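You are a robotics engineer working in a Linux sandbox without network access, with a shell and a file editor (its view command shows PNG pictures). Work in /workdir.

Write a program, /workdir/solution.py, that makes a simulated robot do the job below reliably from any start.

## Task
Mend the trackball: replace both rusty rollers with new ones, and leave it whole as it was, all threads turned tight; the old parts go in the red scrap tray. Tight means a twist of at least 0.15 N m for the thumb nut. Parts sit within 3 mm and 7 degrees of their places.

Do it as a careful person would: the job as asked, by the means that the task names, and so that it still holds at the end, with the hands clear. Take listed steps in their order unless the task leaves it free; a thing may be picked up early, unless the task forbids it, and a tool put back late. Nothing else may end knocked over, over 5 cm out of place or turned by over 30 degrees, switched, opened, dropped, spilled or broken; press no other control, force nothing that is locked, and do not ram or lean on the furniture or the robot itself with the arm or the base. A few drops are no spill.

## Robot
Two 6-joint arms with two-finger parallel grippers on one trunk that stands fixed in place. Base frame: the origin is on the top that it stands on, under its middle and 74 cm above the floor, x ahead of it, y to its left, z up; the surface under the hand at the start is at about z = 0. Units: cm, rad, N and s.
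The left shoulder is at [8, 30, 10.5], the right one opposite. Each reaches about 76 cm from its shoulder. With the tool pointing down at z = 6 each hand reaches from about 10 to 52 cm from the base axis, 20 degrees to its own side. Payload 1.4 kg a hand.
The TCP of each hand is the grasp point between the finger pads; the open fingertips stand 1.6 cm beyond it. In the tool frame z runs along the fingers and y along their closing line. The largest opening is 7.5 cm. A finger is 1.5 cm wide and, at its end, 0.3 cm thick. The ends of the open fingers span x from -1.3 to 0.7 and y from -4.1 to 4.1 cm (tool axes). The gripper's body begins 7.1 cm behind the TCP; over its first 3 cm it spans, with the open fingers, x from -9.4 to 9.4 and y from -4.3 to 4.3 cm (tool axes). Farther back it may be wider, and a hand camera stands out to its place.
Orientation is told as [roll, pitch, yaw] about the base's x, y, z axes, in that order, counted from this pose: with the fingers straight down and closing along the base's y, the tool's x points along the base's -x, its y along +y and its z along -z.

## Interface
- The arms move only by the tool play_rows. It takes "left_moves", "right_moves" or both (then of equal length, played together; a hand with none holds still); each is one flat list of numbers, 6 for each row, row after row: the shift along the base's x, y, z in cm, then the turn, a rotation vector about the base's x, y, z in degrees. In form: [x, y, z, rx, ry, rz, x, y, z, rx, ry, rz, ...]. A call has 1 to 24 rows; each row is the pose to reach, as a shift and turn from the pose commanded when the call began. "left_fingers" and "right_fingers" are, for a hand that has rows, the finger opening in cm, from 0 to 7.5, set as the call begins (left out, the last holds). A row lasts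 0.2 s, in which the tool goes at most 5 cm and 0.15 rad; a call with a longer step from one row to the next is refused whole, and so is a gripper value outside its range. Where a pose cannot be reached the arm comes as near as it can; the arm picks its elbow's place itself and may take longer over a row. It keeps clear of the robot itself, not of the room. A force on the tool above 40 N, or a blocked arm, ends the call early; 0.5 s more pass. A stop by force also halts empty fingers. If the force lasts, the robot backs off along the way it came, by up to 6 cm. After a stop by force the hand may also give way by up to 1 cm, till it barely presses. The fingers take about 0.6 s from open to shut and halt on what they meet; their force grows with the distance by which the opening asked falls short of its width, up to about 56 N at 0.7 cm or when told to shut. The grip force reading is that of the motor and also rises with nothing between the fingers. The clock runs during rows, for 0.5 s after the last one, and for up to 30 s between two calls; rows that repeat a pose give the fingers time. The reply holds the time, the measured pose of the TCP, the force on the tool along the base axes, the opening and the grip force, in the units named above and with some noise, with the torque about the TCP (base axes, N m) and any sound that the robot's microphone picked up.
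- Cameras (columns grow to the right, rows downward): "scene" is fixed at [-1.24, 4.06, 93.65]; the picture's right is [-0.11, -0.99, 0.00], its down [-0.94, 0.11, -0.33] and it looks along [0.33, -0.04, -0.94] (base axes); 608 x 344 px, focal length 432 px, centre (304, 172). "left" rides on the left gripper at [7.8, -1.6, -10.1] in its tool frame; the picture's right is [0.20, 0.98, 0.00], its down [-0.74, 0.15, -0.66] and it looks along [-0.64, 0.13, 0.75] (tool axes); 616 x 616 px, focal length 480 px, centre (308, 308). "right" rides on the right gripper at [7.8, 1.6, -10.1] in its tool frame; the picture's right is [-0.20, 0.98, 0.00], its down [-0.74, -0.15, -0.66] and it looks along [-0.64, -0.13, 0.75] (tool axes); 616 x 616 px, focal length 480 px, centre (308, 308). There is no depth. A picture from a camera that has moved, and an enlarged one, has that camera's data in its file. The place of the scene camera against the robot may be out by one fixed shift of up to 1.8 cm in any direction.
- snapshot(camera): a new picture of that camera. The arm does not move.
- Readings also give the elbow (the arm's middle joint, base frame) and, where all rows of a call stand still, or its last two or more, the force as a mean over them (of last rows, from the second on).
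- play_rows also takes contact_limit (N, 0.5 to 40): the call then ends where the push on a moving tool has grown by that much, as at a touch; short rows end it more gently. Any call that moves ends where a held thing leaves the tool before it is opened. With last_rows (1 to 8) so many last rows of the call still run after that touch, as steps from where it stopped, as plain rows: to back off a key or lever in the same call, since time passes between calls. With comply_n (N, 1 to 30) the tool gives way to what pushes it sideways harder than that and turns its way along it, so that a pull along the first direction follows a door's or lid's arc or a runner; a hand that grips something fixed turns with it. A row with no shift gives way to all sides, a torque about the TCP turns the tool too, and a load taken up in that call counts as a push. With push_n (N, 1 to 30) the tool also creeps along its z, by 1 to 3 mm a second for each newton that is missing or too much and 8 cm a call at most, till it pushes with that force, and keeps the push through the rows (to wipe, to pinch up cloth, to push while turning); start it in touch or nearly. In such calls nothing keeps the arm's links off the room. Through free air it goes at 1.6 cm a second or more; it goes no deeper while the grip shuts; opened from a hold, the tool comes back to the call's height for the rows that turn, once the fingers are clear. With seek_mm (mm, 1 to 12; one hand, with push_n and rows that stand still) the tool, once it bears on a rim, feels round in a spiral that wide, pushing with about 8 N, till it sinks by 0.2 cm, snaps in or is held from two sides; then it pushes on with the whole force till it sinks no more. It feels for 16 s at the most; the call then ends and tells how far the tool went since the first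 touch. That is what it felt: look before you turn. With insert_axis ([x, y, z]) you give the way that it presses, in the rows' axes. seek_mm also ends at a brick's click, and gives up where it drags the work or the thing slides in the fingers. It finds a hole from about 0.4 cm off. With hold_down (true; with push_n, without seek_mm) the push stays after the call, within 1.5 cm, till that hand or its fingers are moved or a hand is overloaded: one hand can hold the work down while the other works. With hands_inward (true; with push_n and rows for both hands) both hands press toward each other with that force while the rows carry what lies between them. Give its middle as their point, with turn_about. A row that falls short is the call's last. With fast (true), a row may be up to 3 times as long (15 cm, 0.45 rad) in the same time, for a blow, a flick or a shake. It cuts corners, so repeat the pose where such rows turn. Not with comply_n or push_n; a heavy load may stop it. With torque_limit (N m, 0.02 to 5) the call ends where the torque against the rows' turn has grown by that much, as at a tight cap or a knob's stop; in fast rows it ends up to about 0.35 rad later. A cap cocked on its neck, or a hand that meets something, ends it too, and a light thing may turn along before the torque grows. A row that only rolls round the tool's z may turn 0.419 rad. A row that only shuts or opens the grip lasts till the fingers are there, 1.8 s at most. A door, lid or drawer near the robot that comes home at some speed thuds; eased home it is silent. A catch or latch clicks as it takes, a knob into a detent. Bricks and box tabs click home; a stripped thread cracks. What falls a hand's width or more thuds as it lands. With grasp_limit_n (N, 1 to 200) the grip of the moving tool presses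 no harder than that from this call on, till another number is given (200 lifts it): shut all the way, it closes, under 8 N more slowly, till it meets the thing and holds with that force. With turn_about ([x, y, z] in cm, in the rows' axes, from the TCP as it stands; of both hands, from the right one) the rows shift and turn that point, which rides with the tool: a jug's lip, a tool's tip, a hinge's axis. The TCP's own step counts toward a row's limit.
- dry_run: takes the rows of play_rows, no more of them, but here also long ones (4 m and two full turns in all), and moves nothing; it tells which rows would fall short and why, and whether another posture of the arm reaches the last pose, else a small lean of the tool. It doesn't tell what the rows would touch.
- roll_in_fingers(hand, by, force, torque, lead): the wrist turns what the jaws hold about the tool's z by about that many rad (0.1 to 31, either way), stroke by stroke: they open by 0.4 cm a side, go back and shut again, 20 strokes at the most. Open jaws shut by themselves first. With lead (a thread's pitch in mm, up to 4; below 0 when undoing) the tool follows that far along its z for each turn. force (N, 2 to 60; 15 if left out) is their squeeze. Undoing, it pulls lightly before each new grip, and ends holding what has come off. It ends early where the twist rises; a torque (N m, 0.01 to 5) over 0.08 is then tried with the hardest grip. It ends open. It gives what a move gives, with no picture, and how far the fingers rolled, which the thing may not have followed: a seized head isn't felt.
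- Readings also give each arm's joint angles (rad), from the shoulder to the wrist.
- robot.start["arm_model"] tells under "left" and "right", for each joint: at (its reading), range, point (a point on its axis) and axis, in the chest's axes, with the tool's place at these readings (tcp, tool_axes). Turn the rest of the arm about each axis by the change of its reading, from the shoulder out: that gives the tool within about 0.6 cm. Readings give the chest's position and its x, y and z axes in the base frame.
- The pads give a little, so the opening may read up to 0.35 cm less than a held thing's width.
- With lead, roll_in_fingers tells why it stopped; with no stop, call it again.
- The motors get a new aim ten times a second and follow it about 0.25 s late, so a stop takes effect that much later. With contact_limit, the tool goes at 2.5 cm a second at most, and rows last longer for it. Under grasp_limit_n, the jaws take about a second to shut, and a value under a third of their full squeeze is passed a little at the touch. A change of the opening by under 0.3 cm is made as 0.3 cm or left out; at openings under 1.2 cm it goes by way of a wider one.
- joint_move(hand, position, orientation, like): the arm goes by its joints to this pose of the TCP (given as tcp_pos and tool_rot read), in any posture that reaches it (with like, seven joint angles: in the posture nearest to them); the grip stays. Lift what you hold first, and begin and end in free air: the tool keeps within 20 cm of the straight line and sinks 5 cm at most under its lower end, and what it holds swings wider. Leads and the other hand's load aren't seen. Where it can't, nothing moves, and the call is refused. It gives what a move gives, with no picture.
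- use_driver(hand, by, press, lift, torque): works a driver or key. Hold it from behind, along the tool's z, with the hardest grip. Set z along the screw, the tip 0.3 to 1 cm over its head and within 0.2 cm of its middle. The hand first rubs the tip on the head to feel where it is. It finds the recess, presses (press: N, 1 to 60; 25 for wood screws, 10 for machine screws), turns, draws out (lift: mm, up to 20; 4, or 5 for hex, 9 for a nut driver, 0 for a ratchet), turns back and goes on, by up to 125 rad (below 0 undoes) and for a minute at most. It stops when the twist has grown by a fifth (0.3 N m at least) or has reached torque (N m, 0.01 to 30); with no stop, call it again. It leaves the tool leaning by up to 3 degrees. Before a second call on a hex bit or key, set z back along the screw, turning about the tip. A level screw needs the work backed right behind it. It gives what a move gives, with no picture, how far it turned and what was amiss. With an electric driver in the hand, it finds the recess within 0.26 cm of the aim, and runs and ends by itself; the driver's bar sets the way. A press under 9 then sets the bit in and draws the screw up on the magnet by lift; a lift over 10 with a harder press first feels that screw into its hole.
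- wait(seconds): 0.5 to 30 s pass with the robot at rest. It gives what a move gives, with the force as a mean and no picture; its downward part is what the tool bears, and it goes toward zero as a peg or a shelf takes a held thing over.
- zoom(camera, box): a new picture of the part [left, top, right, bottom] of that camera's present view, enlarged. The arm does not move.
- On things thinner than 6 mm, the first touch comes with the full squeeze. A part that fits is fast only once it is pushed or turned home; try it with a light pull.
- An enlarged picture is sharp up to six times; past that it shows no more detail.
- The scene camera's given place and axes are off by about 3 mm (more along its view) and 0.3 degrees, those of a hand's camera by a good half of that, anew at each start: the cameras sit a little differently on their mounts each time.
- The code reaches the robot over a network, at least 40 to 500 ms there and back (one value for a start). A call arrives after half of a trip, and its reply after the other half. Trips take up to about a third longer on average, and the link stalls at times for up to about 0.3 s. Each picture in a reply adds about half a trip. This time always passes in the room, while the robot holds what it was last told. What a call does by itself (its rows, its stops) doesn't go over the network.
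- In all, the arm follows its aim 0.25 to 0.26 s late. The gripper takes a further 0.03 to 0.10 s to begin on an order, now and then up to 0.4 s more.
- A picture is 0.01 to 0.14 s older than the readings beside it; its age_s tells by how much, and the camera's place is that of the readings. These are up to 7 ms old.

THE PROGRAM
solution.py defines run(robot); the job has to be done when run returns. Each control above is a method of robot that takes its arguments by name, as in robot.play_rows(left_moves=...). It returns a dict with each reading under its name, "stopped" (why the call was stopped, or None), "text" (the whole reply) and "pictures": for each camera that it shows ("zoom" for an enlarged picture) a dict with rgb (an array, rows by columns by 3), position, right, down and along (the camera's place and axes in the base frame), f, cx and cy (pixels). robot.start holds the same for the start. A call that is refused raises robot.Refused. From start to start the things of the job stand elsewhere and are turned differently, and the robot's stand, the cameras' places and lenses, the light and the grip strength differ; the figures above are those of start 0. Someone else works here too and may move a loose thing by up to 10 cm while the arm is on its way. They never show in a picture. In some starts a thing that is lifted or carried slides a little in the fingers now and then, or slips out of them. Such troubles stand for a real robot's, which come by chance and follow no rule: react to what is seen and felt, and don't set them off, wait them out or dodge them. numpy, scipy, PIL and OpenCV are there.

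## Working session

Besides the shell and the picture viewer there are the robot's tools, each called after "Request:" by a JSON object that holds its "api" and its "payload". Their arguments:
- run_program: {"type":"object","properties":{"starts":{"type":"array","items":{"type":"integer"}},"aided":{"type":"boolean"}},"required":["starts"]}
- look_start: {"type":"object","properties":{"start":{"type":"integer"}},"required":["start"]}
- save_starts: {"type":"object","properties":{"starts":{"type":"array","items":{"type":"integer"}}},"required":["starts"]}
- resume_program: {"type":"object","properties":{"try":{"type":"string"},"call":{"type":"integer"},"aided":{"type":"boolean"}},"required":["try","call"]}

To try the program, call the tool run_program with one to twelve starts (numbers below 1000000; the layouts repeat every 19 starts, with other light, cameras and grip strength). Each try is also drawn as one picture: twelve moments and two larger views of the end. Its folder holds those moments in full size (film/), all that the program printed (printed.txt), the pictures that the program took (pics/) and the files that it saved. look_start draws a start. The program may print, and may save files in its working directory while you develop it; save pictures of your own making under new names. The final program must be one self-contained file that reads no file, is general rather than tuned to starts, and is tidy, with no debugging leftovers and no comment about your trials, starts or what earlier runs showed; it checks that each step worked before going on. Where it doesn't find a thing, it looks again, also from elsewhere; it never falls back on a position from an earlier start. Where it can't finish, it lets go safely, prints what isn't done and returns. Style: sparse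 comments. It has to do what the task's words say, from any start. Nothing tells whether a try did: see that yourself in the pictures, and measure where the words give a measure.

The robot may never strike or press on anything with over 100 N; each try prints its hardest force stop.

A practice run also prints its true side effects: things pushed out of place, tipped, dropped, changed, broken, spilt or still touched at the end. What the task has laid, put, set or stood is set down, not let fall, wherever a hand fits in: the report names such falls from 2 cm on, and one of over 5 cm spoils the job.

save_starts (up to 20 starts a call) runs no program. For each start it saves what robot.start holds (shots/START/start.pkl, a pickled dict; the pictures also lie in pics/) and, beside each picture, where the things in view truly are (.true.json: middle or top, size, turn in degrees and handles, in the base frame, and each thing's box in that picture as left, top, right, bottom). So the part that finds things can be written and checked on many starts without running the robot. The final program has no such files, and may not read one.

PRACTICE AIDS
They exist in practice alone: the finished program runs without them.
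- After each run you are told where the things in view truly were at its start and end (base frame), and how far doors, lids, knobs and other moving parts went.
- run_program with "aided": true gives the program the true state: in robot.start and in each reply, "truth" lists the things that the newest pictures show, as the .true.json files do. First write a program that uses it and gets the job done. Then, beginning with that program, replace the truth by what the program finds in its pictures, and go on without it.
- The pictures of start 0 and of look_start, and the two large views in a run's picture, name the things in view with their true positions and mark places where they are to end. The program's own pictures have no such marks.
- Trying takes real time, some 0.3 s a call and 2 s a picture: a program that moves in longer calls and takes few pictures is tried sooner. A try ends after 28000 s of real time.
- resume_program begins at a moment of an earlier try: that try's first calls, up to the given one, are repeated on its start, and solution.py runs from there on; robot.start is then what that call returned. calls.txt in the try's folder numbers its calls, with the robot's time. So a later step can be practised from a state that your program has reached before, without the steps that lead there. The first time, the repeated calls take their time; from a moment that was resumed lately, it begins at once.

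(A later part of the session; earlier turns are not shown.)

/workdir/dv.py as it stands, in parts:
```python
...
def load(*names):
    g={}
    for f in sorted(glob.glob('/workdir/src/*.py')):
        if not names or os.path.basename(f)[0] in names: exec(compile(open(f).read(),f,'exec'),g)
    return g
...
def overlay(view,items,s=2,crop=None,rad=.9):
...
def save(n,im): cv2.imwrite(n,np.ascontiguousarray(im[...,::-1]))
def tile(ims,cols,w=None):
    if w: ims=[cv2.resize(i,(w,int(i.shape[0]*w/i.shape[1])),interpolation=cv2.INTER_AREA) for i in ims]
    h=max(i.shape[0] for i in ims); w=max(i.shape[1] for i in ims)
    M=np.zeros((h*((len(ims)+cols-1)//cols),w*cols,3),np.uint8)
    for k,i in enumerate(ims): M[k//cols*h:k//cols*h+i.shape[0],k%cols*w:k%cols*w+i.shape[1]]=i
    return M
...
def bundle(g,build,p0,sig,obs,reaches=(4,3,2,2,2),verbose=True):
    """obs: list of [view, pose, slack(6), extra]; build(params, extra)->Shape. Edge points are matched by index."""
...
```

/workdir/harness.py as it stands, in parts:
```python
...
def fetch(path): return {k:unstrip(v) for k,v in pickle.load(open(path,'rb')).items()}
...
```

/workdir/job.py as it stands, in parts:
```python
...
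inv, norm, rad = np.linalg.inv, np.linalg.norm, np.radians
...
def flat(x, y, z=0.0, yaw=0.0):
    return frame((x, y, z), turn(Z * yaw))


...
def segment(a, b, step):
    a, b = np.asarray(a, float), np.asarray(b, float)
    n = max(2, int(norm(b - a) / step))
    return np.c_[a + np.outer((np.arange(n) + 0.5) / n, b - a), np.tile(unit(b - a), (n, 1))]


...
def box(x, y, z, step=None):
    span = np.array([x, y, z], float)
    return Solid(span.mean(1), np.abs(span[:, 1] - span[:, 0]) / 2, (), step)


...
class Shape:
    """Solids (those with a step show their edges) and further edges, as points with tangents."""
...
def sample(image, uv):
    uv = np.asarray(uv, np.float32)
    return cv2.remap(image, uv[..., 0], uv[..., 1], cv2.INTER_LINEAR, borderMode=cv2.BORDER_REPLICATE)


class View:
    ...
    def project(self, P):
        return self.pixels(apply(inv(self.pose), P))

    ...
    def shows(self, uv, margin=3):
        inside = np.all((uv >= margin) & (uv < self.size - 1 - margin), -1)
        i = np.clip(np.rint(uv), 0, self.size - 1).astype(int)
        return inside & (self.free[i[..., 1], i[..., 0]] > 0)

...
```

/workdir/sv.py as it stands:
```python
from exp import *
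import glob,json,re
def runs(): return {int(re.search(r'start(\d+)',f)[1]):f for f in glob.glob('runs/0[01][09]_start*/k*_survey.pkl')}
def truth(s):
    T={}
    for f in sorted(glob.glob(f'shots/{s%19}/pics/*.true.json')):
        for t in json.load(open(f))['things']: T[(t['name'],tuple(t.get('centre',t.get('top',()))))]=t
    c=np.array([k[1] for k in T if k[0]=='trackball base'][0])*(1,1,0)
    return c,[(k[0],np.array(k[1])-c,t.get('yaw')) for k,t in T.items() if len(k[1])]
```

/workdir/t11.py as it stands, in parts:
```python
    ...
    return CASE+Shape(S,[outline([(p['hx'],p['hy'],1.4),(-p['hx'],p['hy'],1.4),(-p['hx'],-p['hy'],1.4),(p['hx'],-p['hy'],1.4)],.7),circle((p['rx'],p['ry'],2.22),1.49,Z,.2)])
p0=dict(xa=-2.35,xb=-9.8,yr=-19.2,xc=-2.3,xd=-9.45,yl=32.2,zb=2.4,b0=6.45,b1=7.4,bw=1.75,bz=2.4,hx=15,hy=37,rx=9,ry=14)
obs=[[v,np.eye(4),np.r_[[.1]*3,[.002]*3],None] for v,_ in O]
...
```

View /workdir/v/a.png

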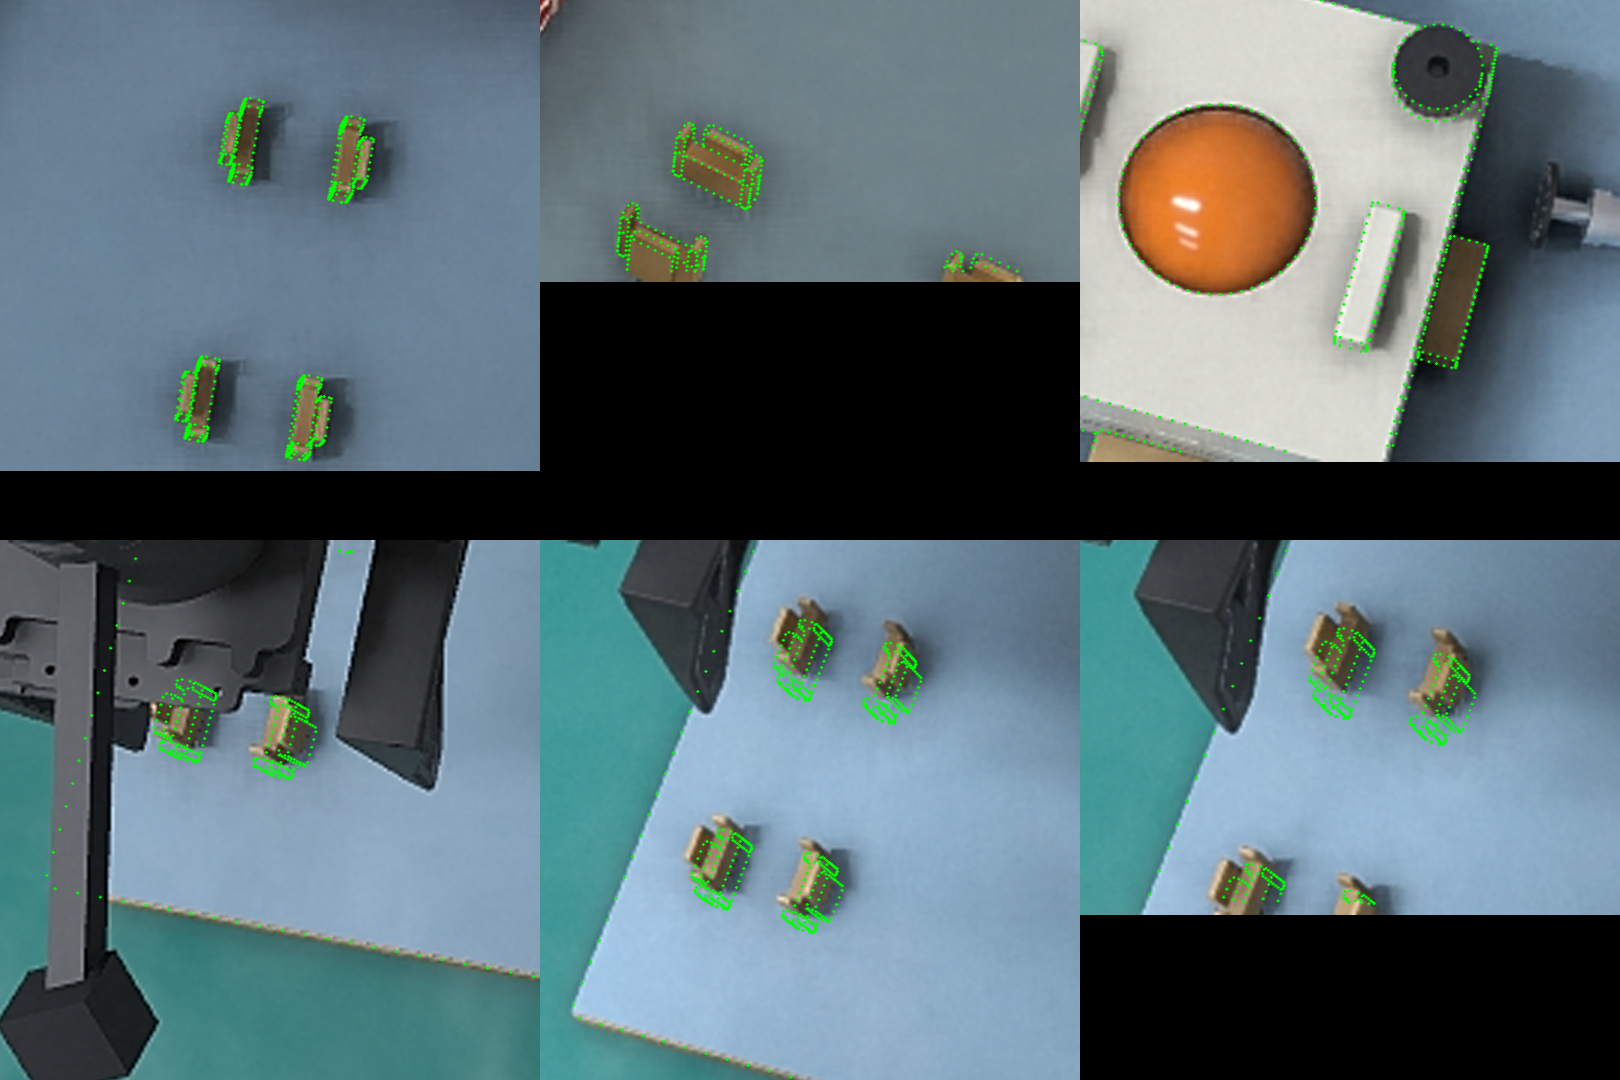

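```bash
cd /workdir && sed -i 's/xc=-2.3,xd=-9.45,yl=32.2/xc=-1.5,xd=-9,yl=32.5/' t11.py && python t11.py && cat > t12.py <<'E'
from sv import *
import job; g=vars(job)
O=pickle.load(open('obs_tiles.pkl','rb'))
def rr(hx,hy,z,c=.9): return [segment((-hx+c,s*hy,z),(hx-c,s*hy,z),.3) for s in(1,-1)]+[segment((s*hx,-hy+c,z),(s*hx,hy-c,z),.3) for s in(1,-1)]
def build(p,ex):
    return Shape([box((-p['bx'],p['bx']),(-p['by'],p['by']),(0,p['z']))],rr(p['hx'],p['hy'],p['z'])+rr(p['hx']-p['t'],p['hy']-p['t'],p['z'])+rr(p['bx'],p['by'],0))
p0=dict(hx=7.5,hy=5,z=2.5,t=.4,bx=7.3,by=4.8)
obs=[[v,flat(t[1][0],t[1][1],1.4,rad(t[2])),np.r_[[.1,.1,.02],[.002]*3],None] for v,t in O]
p,U=dv.bundle(g,build,p0,.2,obs,(5,4,3,2,2))
ims=[]
for k in (3,9,15):
    v=obs[k][0]; c=v.project(obs[k][1][:3,3]); x0,y0=int(max(c[0]-120,0)),int(max(c[1]-100,0))
    ims.append(dv.overlay(v,[(build(p,None),obs[k][1])],2.5,(x0,y0,x0+240,y0+200)))
dv.save('v/a.png',dv.tile(ims,3))
# colours
for s,f in sorted(runs().items()):
    d=fetch(f); c,T=truth(s); out=[]
    for v in (d['tiles'][1],d['hand'][1],d['hand'][6]):
        P=np.array([(x,y,1.4) for x in np.arange(-13,13,.5) for y in np.arange(-35,35,.5) if max(abs(x),abs(y))>11])+c
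        uv=v.project(P); uv=uv[v.shows(uv)]; col=sample(v.rgb,uv[None])[0].astype(float)+3
        L=np.log(col); ch=np.c_[L[:,0]-L[:,1],L[:,2]-L[:,1]]; m=np.median(ch,0); e=norm(ch-m,axis=1)
        out.append('%s %s e50 %.2f e80 %.2f'%(np.median(col,0).astype(int),m,*np.percentile(e,[50,80])))
    print(s,' | '.join(out))
E
python t12.py
```

```text
quality 0.645 xa=-2.480(0.008), xb=-9.986(0.009), yr=-19.029(0.007), xc=-1.494(0.017), xd=-9.012(0.014), yl=32.546(0.013), zb=2.345(0.014), b0=6.426(0.009), b1=7.555(0.005), bw=1.786(0.007), bz=2.370(0.020), hx=15.007(0.006), hy=36.951(0.015), rx=8.994(0.011), ry=14.008(0.010)
quality 0.732 hx=7.503(0.007), hy=5.012(0.006), z=2.484(0.029), t=0.267(0.007), bx=7.194(0.020), by=4.761(0.015)
19 [107 130 145] [-0.07  0.02] e50 0.07 e80 0.16 | [114 144 169] [-0.23  0.16] e50 0.01 e80 0.02 | [106 119 135] [-0.19  0.13] e50 0.01 e80 0.05
20 [105 122 137] [-0.15  0.11] e50 0.01 e80 0.02 | [119 139 151] [-0.16  0.09] e50 0.01 e80 0.01 | [107 114 124] [-0.16  0.09] e50 0.02 e80 1.32
21 [114 133 139] [-0.14  0.04] e50 0.02 e80 0.17 | [134 152 157] [-0.13  0.04] e50 0.01 e80 0.02 | [122 127 133] [-0.15  0.05] e50 0.02 e80 1.32
22 [123 147 165] [-0.18  0.12] e50 0.01 e80 0.02 | [142 168 188] [-0.17  0.12] e50 0.01 e80 0.02 | [117 125 140] [-0.16  0.1 ] e50 0.02 e80 0.05
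23 [ 97 120 136] [-0.21  0.12] e50 0.03 e80 0.19 | [140 155 168] [-0.1   0.08] e50 0.01 e80 0.01 | [114 111 125] [-0.17  0.11] e50 0.03 e80 1.39
24 [127 156 179] [-0.21  0.14] e50 0.01 e80 0.02 | [127 156 178] [-0.2   0.13] e50 0.01 e80 0.02 | [121 123 141] [-0.19  0.13] e50 0.03 e80 1.31
25 [117 138 156] [-0.16  0.12] e50 0.02 e80 0.03 | [133 162 185] [-0.19  0.14] e50 0.01 e80 0.01 | [108 118 136] [-0.2   0.13] e50 0.03 e80 1.34
26 [104 128 146] [-0.2   0.13] e50 0.03 e80 0.19 | [143 171 194] [-0.18  0.13] e50 0.01 e80 0.01 | [129 134 154] [-0.18  0.12] e50 0.02 e80 1.33
27 [ 95 110 121] [-0.17  0.09] e50 0.03 e80 0.19 | [119 146 161] [-0.2  0.1] e50 0.01 e80 0.02 | [108 102 112] [-0.15  0.08] e50 0.03 e80 1.40
28 [103 132 157] [-0.25  0.17] e50 0.01 e80 0.02 | [126 152 171] [-0.19  0.12] e50 0.01 e80 0.02 | [ 91 102 122] [-0.23  0.17] e50 0.03 e80 1.37
29 [100 119 132] [-0.17  0.1 ] e50 0.01 e80 0.02 | [146 167 184] [-0.13  0.1 ] e50 0.01 e80 0.02 | [111 122 136] [-0.16  0.1 ] e50 0.02 e80 0.87
30 [109 140 166] [-0.08  0.09] e50 0.07 e80 0.19 | [127 154 171] [-0.2  0.1] e50 0.01 e80 0.02 | [106 116 133] [-0.19  0.13] e50 0.02 e80 0.10
31 [ 95 122 147] [-0.24  0.18] e50 0.04 e80 0.23 | [122 154 179] [-0.23  0.15] e50 0.01 e80 0.02 | [112 115 136] [-0.22  0.17] e50 0.02 e80 1.39
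32 [111 126 136] [-0.12  0.08] e50 0.01 e80 0.02 | [123 138 146] [-0.11  0.06] e50 0.01 e80 0.02 | [109 117 131] [-0.14  0.11] e50 0.02 e80 1.28
33 [115 135 150] [-0.17  0.1 ] e50 0.01 e80 0.02 | [134 161 179] [-0.18  0.11] e50 0.01 e80 0.02 | [ 99 108 120] [-0.17  0.1 ] e50 0.02 e80 1.31
36 [108 131 151] [-0.19  0.14] e50 0.01 e80 0.02 | [143 172 198] [-0.19  0.14] e50 0.01 e80 0.02 | [107 111 126] [-0.16  0.11] e50 0.02 e80 1.37
```

View /workdir/v/a.png

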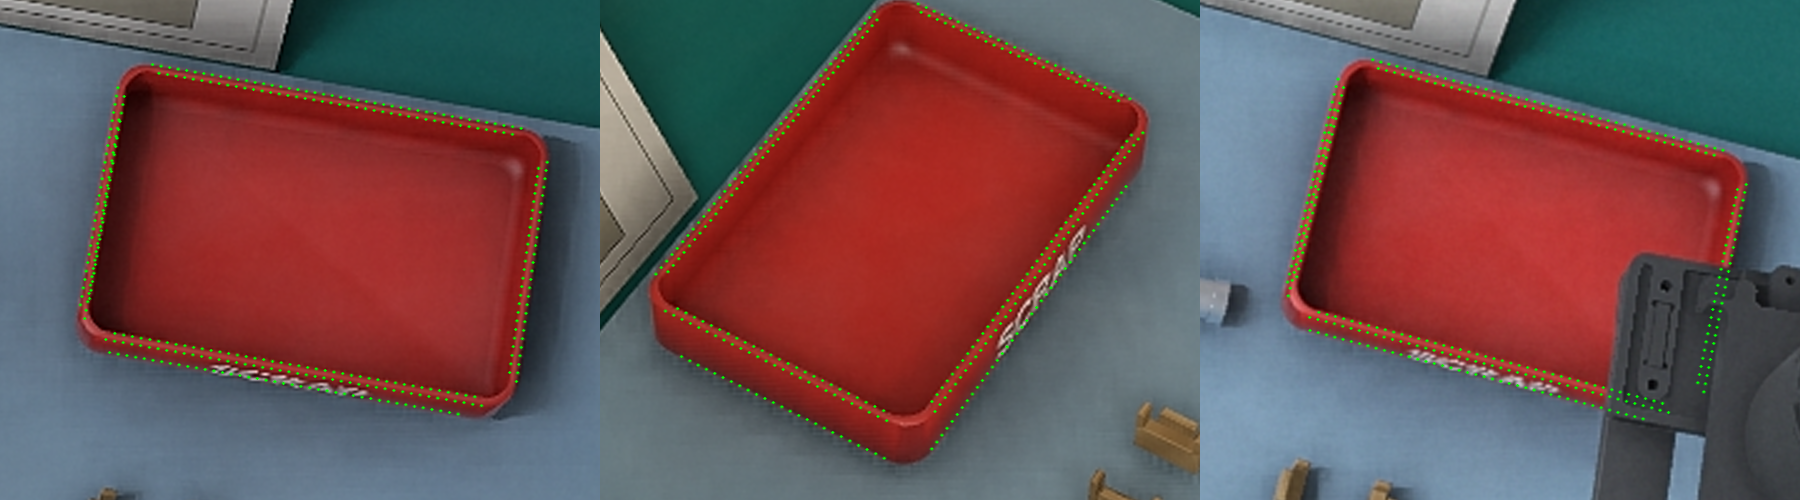

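```bash
cd /workdir && cat runs/007_start11/solution.py; cut -c1-230 runs/007_start11/printed.txt | head -60; echo ......; cat runs/006_start11/solution.py; cut -c1-250 runs/006_start11/printed.txt | head -70
```

```text
import sys; sys.path.insert(0,'/workdir')
from exp import *
def run(robot):
    arms=restore('/workdir/runs/005_start11/cp_nut0.pkl',robot); R=REC[0]
    for a in arms.values(): a.robot=R
    t=time.time()
    for h,k,step in (('left',0,.3),('right',1,.42)):
        a=arms[h]; p=np.r_[STUDS[k],8.05]; S=closed_case((1,) if k==0 else ())
        if k==1:
            o=a.outward((0,0)); u=np.array([np.cos(o),np.sin(o),0]); S2=closed_case((1,))
            a.swing(a.upright(-14*u+Z*16,o,10))
            for back,z,yaw in ((5,16,0),(3,14,.8),(3,14,-.8)):
                a.swing(a.upright(-back*u+Z*z,o+yaw,6)); see(a,S2)
            G=a.upright(p+2*Z,o); a.swing(G,opening=3.6); a.settle(G); see(a,S2); a.slide(a.upright(p,o),.7)
        pitch,y0,y1=plan_stroke(a,p); print(pitch,y0,y1); z=0
        for i in range(16):
            y=heading(a.tool[:3,1])-np.pi/2; y=y0+wrap(y-y0-1.8)+1.8
            arc(a,p+Z*z,pitch,y,y0,step=.42,hold=1,fast=True,opening=3.6,grasp_limit_n=200)
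            G=frame(p+Z*z,pitched(y0,pitch)); e=gap(G,a.tool)
            if i%3==0 or z>.4:
                v=see(a,S); f=Fit([v],NUT,flat(*STUDS[k],LID_Z+z),np.array([.03,.03,.2,.01,.01,.001])).search(); z=f.pose[2,3]-LID_Z
                print('  nut',gap(f.pose,flat(*STUDS[k],LID_Z)),f.quality)
            ye=y1 if z<.45 else y0+1.5
            arc(a,p+Z*z,pitch,y0,ye,.05,step=step,hold=2,fast=True,opening=1.6 if i==0 else 2.05); z+=(ye-y0)/62.8
            print(i,'back',e[:3],'turned',gap(frame(p+Z*z,pitched(ye,pitch)),a.tool),ft(a),a.reply['time'],int(time.time()-t))
            if z>.4:
                T0=a.tool; a.slide(nudge(T0,np.r_[0,0,.4,0,0,0]),learn=False); up=gap(a.tool,T0); print('  pull at',z,up,ft(a))
                if up[2]>.3:
                    a.slide(nudge(T0,np.r_[0,0,.7,0,0,0]),learn=False); up=gap(a.tool,T0); print('  pull2',up,ft(a))
                    if up[2]>.55: break
                a.slide(T0,learn=False)
        a.slide(nudge(a.tool,np.r_[0,0,2,0,0,0])); see(a,S,'lifted')
        p=np.array([-11,(1-2*k)*14,11.]); a.swing(a.upright(p,a.outward(p)))
        p[2]=1.4+1.75; a.slide(a.upright(p,a.outward(p))); print('put',gap(frame(p),a.tool)[:3],ft(a)); a.grip(4); keep('put',view=a.look())
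        p[2]=14; a.slide(a.upright(p,a.outward(p)))
        p=np.array([-6,(1-2*k)*28,15.]); a.swing(a.upright(p,a.outward(p)),opening=7.5)
    checkpoint('nutsoff',arms)
    pickle.dump(R.log,open('log.pkl','wb'))
0.0 -2.640932941260484 0.9990670587395161
sight ('0.63', 116) moved [ 0.06  0.26 -0.03  0.24 -0.08  0.14]
  nut [-0.    0.   -0.02  0.   -0.    0.  ] 0.5537166159155236
0 back [-0.06  0.01 -0.04] turned [ 0.03  0.1   0.07  0.01 -0.01  0.01] F [2.5, -2.7, -0.1] T [0.0, -0.27, -0.08] w 2.22 g 55.2 23.6 13
1 back [0.02 0.09 0.02] turned [-0.06 -0.1   0.08 -0.   -0.    0.01] F [3.8, -4.2, 0.8] T [-0.05, -0.31, -0.1] w 2.33 g 32.1 29.8 25
2 back [ 0.11  0.02 -0.05] turned [-0.11 -0.15  0.02 -0.01  0.    0.  ] F [4.0, -4.6, 3.5] T [0.25, -0.04, -0.07] w 2.2 g 19.3 36.0 37
sight ('0.63', 114) moved [ 0.01  0.11 -0.03  0.15  0.03  0.09]
  nut [-0.    0.    0.16  0.   -0.    0.  ] 0.5657541416561953
3 back [ 0.12  0.11 -0.03] turned [-0.13 -0.19  0.08 -0.   -0.    0.  ] F [4.8, -3.1, 1.1] T [0.12, -0.05, -0.03] w 2.3 g 27.6 42.6 50
4 back [0.06 0.04 0.03] turned [-0.06 -0.12  0.14 -0.01 -0.    0.  ] F [4.1, -3.2, 0.4] T [-0.11, -0.22, -0.1] w 2.31 g 26.9 48.9 61
5 back [-0.07  0.14 -0.03] turned [-0.07 -0.08  0.08 -0.   -0.    0.  ] F [4.7, -5.0, 2.7] T [0.1, -0.04, -0.06] w 2.22 g 16.6 55.2 73
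sight ('0.62', 119) moved [ 0.02  0.04  0.    0.06 -0.03  0.04]
  nut [-0.    0.    0.33  0.   -0.   -0.  ] 0.585252165478493
6 back [-0.03  0.1   0.01] turned [-0.07 -0.08  0.11 -0.01 -0.    0.  ] F [4.0, -4.1, 2.7] T [0.18, -0.15, -0.05] w 2.32 g 32.7 61.7 83
7 back [0.04 0.25 0.  ] turned [-0.11 -0.18  0.05 -0.01  0.01 -0.  ] F [4.7, -4.3, 2.3] T [0.12, -0.06, -0.08] w 2.2 g 17.9 67.9 95
  pull at 0.4483358836108844 [-0.02  0.04  0.04  0.   -0.   -0.  ] F [2.2, -2.4, -0.8] T [0.07, 0.11, 0.02] w 2.2 g 18.2
sight ('0.64', 117) moved [-0.01  0.    0.03  0.   -0.02 -0.02]
  nut [-0.01  0.01  0.45  0.   -0.   -0.  ] 0.5661394106278315
8 back [0.16 0.09 0.13] turned [-0.08 -0.17  0.17 -0.01 -0.    0.01] F [4.0, -3.1, 0.1] T [-0.07, -0.26, -0.05] w 2.31 g 27.4 76.2 113
  pull at 0.5053234798984297 [-0.03  0.05  0.01  0.    0.   -0.  ] F [0.4, -0.5, -0.5] T [-0.16, 0.0, -0.01] w 2.31 g 27.7
sight ('0.64', 118) moved [ 0.05  0.02  0.02  0.02 -0.09  0.02]
  nut [-0.01  0.01  0.52  0.   -0.   -0.  ] 0.5604960778842903
9 back [0.08 0.09 0.05] turned [-0.   -0.09  0.17 -0.   -0.    0.01] F [-6.3, 6.5, -0.2] T [0.01, -0.18, -0.07] w 2.3 g 27.7 82.9 126
  pull at 0.545354223548108 [-0.06 -0.06  0.09  0.   -0.   -0.  ] F [0.5, -0.1, -0.8] T [0.0, -0.06, -0.02] w 2.3 g 27.8
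sight ('0.64', 117) moved [ 0.01  0.01  0.    0.03 -0.03 -0.02]
  nut [ 0.01 -0.    0.54  0.    0.    0.  ] 0.5767367673420623
10 back [0.09 0.03 0.02] turned [ 0.   -0.07  0.07 -0.    0.   -0.  ] F [-0.9, 0.9, 1.2] T [0.11, 0.07, -0.06] w 2.25 g 21.3 88.7 137
  pull at 0.5623493161550698 [-0.15  0.01  0.29  0.    0.   -0.  ] F [-2.1, 2.1, -2.9] T [-0.03, -0.01, -0.04] w 2.25 g 21.5
sight ('0.64', 116) moved [ 0.03  0.01 -0.    0.01 -0.03  0.03]
  nut [-0.    0.    0.56  0.   -0.   -0.  ] 0.5690906118171052
11 back [0.1  0.1  0.13] turned [ 0.07 -0.11  0.12  0.   -0.    0.01] F [-4.4, 4.8, -0.6] T [0.02, 0.06, -0.05] w 2.21 g 16.9 94.7 147
  pull at 0.5886227668283771 [-0.01  0.    0.2  -0.   -0.    0.  ] F [-2.7, 1.7, -0.4] T [-0.06, 0.01, 0.03] w 2.21 g 16.5
sight ('0.62', 119) moved [ 0.01  0.02  0.    0.03 -0.01 -0.  ]
  nut [ 0.01 -0.01  0.57  0.   -0.    0.  ] 0.5865218653881686
12 back [0.04 0.02 0.05] turned [ 0.08 -0.13  0.09  0.   -0.    0.  ] F [-4.1, 3.6, -0.4] T [0.01, 0.09, -0.06] w 2.22 g 21.8 100.4 156
  pull at 0.5973982020465088 [-0.07  0.09  0.35  0.    0.   -0.  ] F [-2.4, 1.5, -2.3] T [-0.04, -0.03, 0.0] w 2.22 g 21.4
  pull2 [-0.13  0.07  0.62  0.    0.   -0.  ] F [-3.5, 4.0, -1.7] T [-0.04, -0.03, 0.01] w 2.22 g 21.2
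sight ('0.64', 237) moved [ 0.08 -0.03  0.01 -0.08 -0.15 -0.09]
put [ 0.02 -0.02  0.13] F [1.2, -3.2, 4.5] T [0.03, -0.02, 0.05] w 2.22 g 21.8
sight ('0.78', 303) moved [-0.09 -0.02 -0.04 -0.42 -0.04 -3.67]
sight ('0.77', 239) moved [-0.05 -0.05 -0.04 -0.28  0.1  -0.1 ]
sight ('0.76', 230) moved [-0.04  0.12  0.    0.05 -0.11  0.16]
sight ('0.75', 162) moved [ 0.01 -0.01 -0.02 -0.12  0.02  0.03]
0.05235987755982989 -1.25386632195689 2.38613367804311
sight ('0.75', 70) moved [ 0.01  0.04  0.02  0.02 -0.05  0.05]
  nut [-0.01 -0.   -0.04  0.   -0.   -0.  ] 0.5984617599914017
0 back [-0.03 -0.05 -0.08] turned [-0.03 -0.05 -0.13 -0.01 -0.    0.01] F [8.1, 4.5, 3.4] T [0.02, 0.39, -0.05] w 2.17 g 54.9 133.9 195
1 back [-0.17 -0.06 -0.02] turned [ 0.01 -0.09 -0.05 -0.01 -0.    0.01] F [7.2, 5.2, 3.1] T [-0.06, 0.23, -0.08] w 2.31 g 31.9 139.4 204
2 back [0.08 0.   0.06] turned [ 0.01 -0.07  0.07 -0.01 -0.    0.01] F [0.4, 0.3, -0.3] T [0.03, 0.12, -0.07] w 2.29 g 26.0 145.2 214
sight ('0.75', 70) moved [ 0.   -0.02  0.02 -0.03 -0.05 -0.01]
  nut [-0.02 -0.    0.18 -0.   -0.    0.  ] 0.5485168079538708
3 back [ 0.07 -0.01 -0.06] turned [-0.01 -0.08 -0.09  0.    0.    0.01] F [4.4, 2.6, 2.2] T [0.09, 0.06, -0.08] w 2.24 g 20.3 151.1 223
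4 back [-0.06  0.05 -0.03] turned [ 0.01 -0.07 -0.1  -0.01 -0.    0.01] F [7.9, 5.1, 3.0] T [0.09, 0.2, -0.06] w 2.33 g 32.5 156.5 231
5 back [-0.23 -0.14 -0.02] turned [-0.07 -0.02 -0.09  0.01 -0.    0.01] F [5.4, 1.6, 2.3] T [0.18, -0.14, -0.06] w 2.22 g 24.3 161.9 238
sight ('0.78', 71) moved [-0.02 -0.02  0.04 -0.01 -0.03  0.02]
  nut [-0.01 -0.    0.36  0.   -0.   -0.  ] 0.549868337739628
6 back [-0.11 -0.08  0.  ] turned [-0.06 -0.01  0.04  0.   -0.    0.01] F [7.3, 4.1, 2.8] T [0.11, -0.01, -0.1] w 2.31 g 26.6 167.7 247
  pull at 0.4194135235313411 [ 0.   -0.1  -0.01 -0.01  0.01  0.  ] F [-9.2, -6.3, -4.3] T [0.11, -0.25, -0.02] w 2.31 g 27.2
sight ('0.77', 71) moved [-0.01 -0.03  0.04 -0.02 -0.04 -0.01]
  nut [-0.01 -0.    0.42  0.   -0.    0.  ] 0.5432854579129862
......
import sys; sys.path.insert(0,'/workdir')
from exp import *
def run(robot):
    arms=restore('/workdir/runs/005_start11/cp_nut0.pkl',robot); R=REC[0]
    for a in arms.values(): a.robot=R
    a=arms['left']; k=0; p=np.r_[STUDS[k],8.05]; S=closed_case((1,)); t=time.time()
    pitch,y0,y1=plan_stroke(a,p); print(pitch,y0,y1)
    z=0
    for i in range(9):
        y=heading(a.tool[:3,1])-np.pi/2; y=y0+wrap(y-y0-1.8)+1.8
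        a.grip(3.6); arc(a,p+Z*z,pitch,y,y0)
        G=frame(p+Z*z,pitched(y0,pitch)); print(i,'back err',gap(G,a.tool))
        v=see(a,S); f=Fit([v],NUT,flat(*STUDS[k],LID_Z+z),np.array([.03,.03,.2,.01,.01,.001])).search(); z=f.pose[2,3]-LID_Z
        print('  nut',gap(f.pose,flat(*STUDS[k],LID_Z)),f.quality)
        G=frame(p+Z*z,pitched(y0,pitch)); a.settle(G,.06)
        a.grip(0,200 if i==0 else 20); print('  grip',gap(G,a.tool),ft(a))
        if i==0:
            for j in range(3): arc(a,p+Z*z,pitch,y0+j*.05,y0+j*.05+.05); print('   ',ft(a))
        arc(a,p+Z*z,pitch,y0+.15*(i==0),y1,.06); print('  turned',gap(frame(p+Z*z,pitched(y1,pitch)),a.tool),ft(a),a.reply['time'],time.time()-t)
    checkpoint('unscrewed',arms)
0.0 -2.640932941260484 0.9990670587395161
0 back err [-0.11 -0.07 -0.01  0.   -0.   -0.01]
sight ('0.57', 116) moved [-0.02  0.13  0.03  0.21 -0.06 -0.03]
  nut [ 0.01 -0.01 -0.    0.    0.    0.  ] 0.5429002459606792
  grip [-0.02 -0.05 -0.03  0.    0.   -0.  ] F [2.5, -1.2, 2.2] T [0.23, 0.14, -0.02] w 2.22 g 57.4
    F [-1.9, 5.2, -0.7] T [-0.2, -0.16, -0.17] w 2.22 g 57.0
    F [-3.7, 5.7, 0.0] T [0.02, -0.1, -0.17] w 2.22 g 57.2
    F [-1.2, 4.2, 0.1] T [0.3, 0.42, -0.14] w 2.22 g 56.5
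  turned [ 0.12  0.11 -0.03 -0.   -0.01  0.02] F [4.3, -2.9, 1.0] T [-0.1, -0.31, -0.09] w 2.18 g 57.3 37.2 52.10531711578369
1 back err [ 0.   -0.07 -0.08 -0.    0.   -0.01]
sight ('0.55', 116) moved [-0.    0.07  0.    0.12 -0.01  0.  ]
  nut [ 0.01 -0.01  0.05 -0.    0.   -0.  ] 0.5317023277327559
  grip [ 0.   -0.05  0.01 -0.    0.   -0.  ] F [1.5, -1.8, 1.6] T [0.09, 0.18, -0.02] w 2.35 g 16.3
  turned [ 0.11  0.11  0.01  0.   -0.01  0.01] F [2.8, -1.9, 0.8] T [-0.09, -0.23, -0.07] w 2.35 g 16.7 56.2 94.46541094779968
2 back err [-0.31 -0.13 -0.   -0.    0.01 -0.01]
sight ('0.56', 119) moved [ 0.04  0.05  0.02  0.05 -0.07  0.05]
  nut [ 0.01 -0.    0.11 -0.    0.    0.  ] 0.5198439995697619
  grip [-0.01 -0.05  0.1  -0.    0.   -0.  ] F [0.0, 0.0, -0.4] T [0.01, -0.03, 0.0] w 2.29 g 16.2
  turned [ 0.16  0.09  0.1  -0.    0.    0.01] F [-0.8, 0.1, -0.2] T [0.1, -0.1, -0.06] w 2.22 g 16.0 75.7 136.70351123809814
3 back err [-0.12  0.06  0.01  0.01 -0.   -0.01]
sight ('0.55', 117) moved [-0.01  0.04 -0.    0.09 -0.01 -0.03]
  nut [ 0.01 -0.01  0.17 -0.    0.    0.  ] 0.5139107488392798
  grip [ 0.09 -0.06  0.09 -0.   -0.01 -0.  ] F [-0.1, 0.5, 0.5] T [0.06, -0.05, 0.01] w 2.34 g 16.6
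  turned [ 0.   -0.06  0.07 -0.01 -0.    0.  ] F [6.4, -4.5, 2.2] T [0.1, 0.1, -0.11] w 2.34 g 16.5 93.7 167.89447379112244
4 back err [-0.02 -0.01  0.06  0.    0.   -0.01]
sight ('0.56', 115) moved [ 0.03  0.08 -0.01  0.12 -0.02  0.07]
  nut [ 0.    0.    0.22 -0.    0.    0.  ] 0.5036947248655205
  grip [ 0.04 -0.09  0.1   0.   -0.01 -0.  ] F [1.4, -1.5, 0.3] T [0.03, 0.02, 0.01] w 2.32 g 16.8
  turned [ 0.04 -0.    0.11 -0.01  0.    0.01] F [0.4, -0.1, 0.5] T [-0.05, -0.16, -0.07] w 2.3 g 17.2 115.6 198.90316796302795
5 back err [-0.03 -0.08  0.02  0.   -0.   -0.01]
sight ('0.55', 117) moved [ 0.03  0.02  0.02  0.02 -0.04  0.03]
  nut [-0.01  0.01  0.26 -0.    0.   -0.  ] 0.47816036769853976
  grip [ 0.04 -0.05  0.04 -0.    0.    0.  ] F [-0.5, -0.1, 0.1] T [0.06, 0.04, 0.0] w 2.27 g 16.4
  turned [ 0.11  0.07  0.03 -0.   -0.    0.01] F [5.4, -4.6, 2.0] T [0.12, 0.04, -0.1] w 2.24 g 16.5 137.1 230.39503169059753
6 back err [-0.16  0.03  0.08  0.   -0.   -0.  ]
sight ('0.54', 117) moved [-0.    0.    0.    0.02 -0.   -0.03]
  nut [ 0.01 -0.01  0.34 -0.    0.   -0.  ] 0.48309244555541064
  grip [ 0.04 -0.02  0.13 -0.   -0.   -0.  ] F [1.5, -1.1, 1.5] T [0.03, 0.02, 0.01] w 2.35 g 16.9
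  turned [-0.   -0.05  0.11 -0.    0.    0.01] F [7.1, -4.9, 2.1] T [0.15, 0.15, -0.1] w 2.35 g 16.8 158.9 260.07502841949463
7 back err [ 0.   -0.1  -0.03  0.    0.   -0.01]
sight ('0.56', 118) moved [ 0.01  0.02 -0.01  0.06 -0.01 -0.01]
  nut [ 0.  -0.   0.4 -0.   0.  -0. ] 0.49828969436881654
  grip [-0.07 -0.09  0.   -0.01  0.01  0.  ] F [2.6, -2.3, 1.3] T [0.03, 0.07, 0.02] w 2.28 g 16.5
  turned [ 0.1   0.08  0.02 -0.   -0.    0.01] F [4.6, -3.4, 2.3] T [-0.04, -0.18, -0.06] w 2.22 g 17.5 178.7 290.73880767822266
8 back err [-0.06 -0.01 -0.01  0.    0.   -0.  ]
sight ('0.55', 119) moved [-0.02 -0.03 -0.01 -0.01  0.03 -0.06]
  nut [ 0.    0.    0.44 -0.    0.    0.  ] 0.4743744218232103
  grip [-0.05 -0.05  0.05 -0.01  0.01  0.  ] F [0.1, 0.4, -1.0] T [0.03, 0.02, 0.01] w 2.34 g 16.4
  turned [ 0.07  0.03  0.04  0.   -0.    0.  ] F [1.0, -1.3, -0.4] T [0.03, -0.08, -0.09] w 2.34 g 16.5 199.0 319.267484664917
CHECKPOINT unscrewed call 111
```

```bash
cd /workdir && tail -22 runs/005_start11/solution.py; cut -c1-330 runs/005_start11/printed.txt | tail -32
```

```text
        a.swing(a.upright(-14*u+Z*16,o,10))
        for back,z,yaw in ((5,16,0),(3,14,.8),(3,14,-.8)):
            a.swing(a.upright(-back*u+Z*z,o+yaw,6)); see(a,S)
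        p=np.r_[STUDS[k],10.0]; yaw=a.outward(p)
        G=a.upright(p,yaw); print('lean',np.degrees(np.arccos(-G[2,2])))
        a.swing(G,opening=4.0); print('err',gap(G,a.tool)); see(a,S)
        print('settle',a.settle(G),R.n); see(a,S)
        G=a.upright(np.r_[STUDS[k],8.05],yaw); print('lean',np.degrees(np.arccos(-G[2,2])))
        a.slide(G,.7); print('err',gap(G,a.tool)); print('settle',a.settle(G),R.n); see(a,S)
        checkpoint('nut%d'%k,arms)
        for i in range(4):
            r=R.roll_in_fingers(hand=h,by=-12.5,force=15,lead=-1.0); a.note(r); a.aim=a.q.copy()
            print(r['time'],gap(a.tool,G),a.q,a.width,r[h+'_wrist_force'],r[h+'_ft_torque']); see(a,S)
            if a.width<2.6: break
        a.grip(0,20); print('width',a.width)
        a.slide(a.upright(np.r_[STUDS[k],10.5],yaw),.7); see(a,closed_case((1,) if k==0 else ()))
        p=np.array([-11,(1-2*k)*14,11.]); a.swing(a.upright(p,a.outward(p)))
        p[2]=1.4+1.75; a.slide(a.upright(p,a.outward(p))); a.grip(4); keep('put',view=a.look())
        p[2]=14; a.slide(a.upright(p,a.outward(p)))
        p=np.array([-6,(1-2*k)*28,15.]); a.swing(a.upright(p,a.outward(p)),opening=7.5)
    checkpoint('nutsoff',arms)
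    pickle.dump(R.log,open('log.pkl','wb'))
sight (np.float64(0.59), 316) moved [-0.02  0.    0.02 -0.01  0.02  0.01]
lean 0.0
err [0.08 0.1  0.05 0.   0.   0.  ]
settle [ 0.01 -0.03  0.   -0.   -0.   -0.  ] 14
sight (np.float64(0.58), 245) moved [ 0.05 -0.09  0.01 -0.14 -0.06 -0.03]
CHECKPOINT nut0 call 15
   #16 roll_in_fingers the arm has no room for the strokes fingers rolled: -1.815 | strokes: 6 | stopped: the arm has no room for the strokes
64.5 [-0.02  0.05  0.01  0.02  0.    2.11] [0.69 0.3  1.66 1.17 1.5  2.05] 2.23 [2.3, -1.0, 0.6] [0.04, -0.01, -0.02]
sight (np.float64(0.63), 95) moved [ 0.1   0.05  0.13 -0.06 -0.2   0.1 ]
width 2.21
sight (np.float64(0.39), 218) moved [ 0.04  0.06 -0.24  0.25  0.22  0.19]
   #21 play_rows stopped in row 5 (left hand): the held thing left the tool; the commanded pose is now the measured one stopped in row 5 (left hand): the held thing left the tool; the commanded pose is now the measured one
sight (np.float64(0.71), 301) moved [-0.13  0.01 -0.02 -0.5   0.05 -2.8 ]
sight (np.float64(0.68), 233) moved [ 0.1  -0.21 -0.02 -0.24  0.05 -0.34]
sight (np.float64(0.67), 230) moved [ 0.02  0.05 -0.02 -0.05 -0.12  0.05]
lean 1.9999999999999472
err [0.11 0.   0.03 0.   0.   0.  ]
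sight (np.float64(0.66), 162) moved [-0.03  0.12  0.04  0.06  0.07 -0.  ]
settle [-0.02  0.03 -0.01  0.    0.    0.  ] 38
sight (np.float64(0.67), 158) moved [ 0.04 -0.12 -0.03 -0.06  0.01 -0.1 ]
lean 0.0
err [ 0.09 -0.08 -0.05 -0.    0.   -0.  ]
settle [-0.    0.02 -0.07  0.    0.01 -0.  ] 43
sight (np.float64(0.64), 153) moved [ 0.02 -0.09 -0.01 -0.01  0.02 -0.05]
CHECKPOINT nut1 call 44
   #45 roll_in_fingers the arm has no room for the strokes fingers rolled: -2.025 | strokes: 6 | stopped: the arm has no room for the strokes
144.2 [-0.15  0.14 -0.08 -0.02  0.02  2.11] [ 0.68  0.51  1.37  1.27  1.58 -2.05] 2.31 [3.7, 3.5, 2.1] [-0.02, 0.05, -0.03]
sight (np.float64(0.64), 214) moved [ 0.08 -0.05  0.01 -0.04 -0.28 -0.1 ]
width 2.29
sight (np.float64(0.55), 107) moved [-0.01  0.07 -0.28 -0.15  0.22  0.01]
   #50 play_rows stopped in row 8 (right hand): the held thing left the tool; the commanded pose is now the measured one stopped in row 8 (right hand): the held thing left the tool; the commanded pose is now the measured one
CHECKPOINT nutsoff call 55
```

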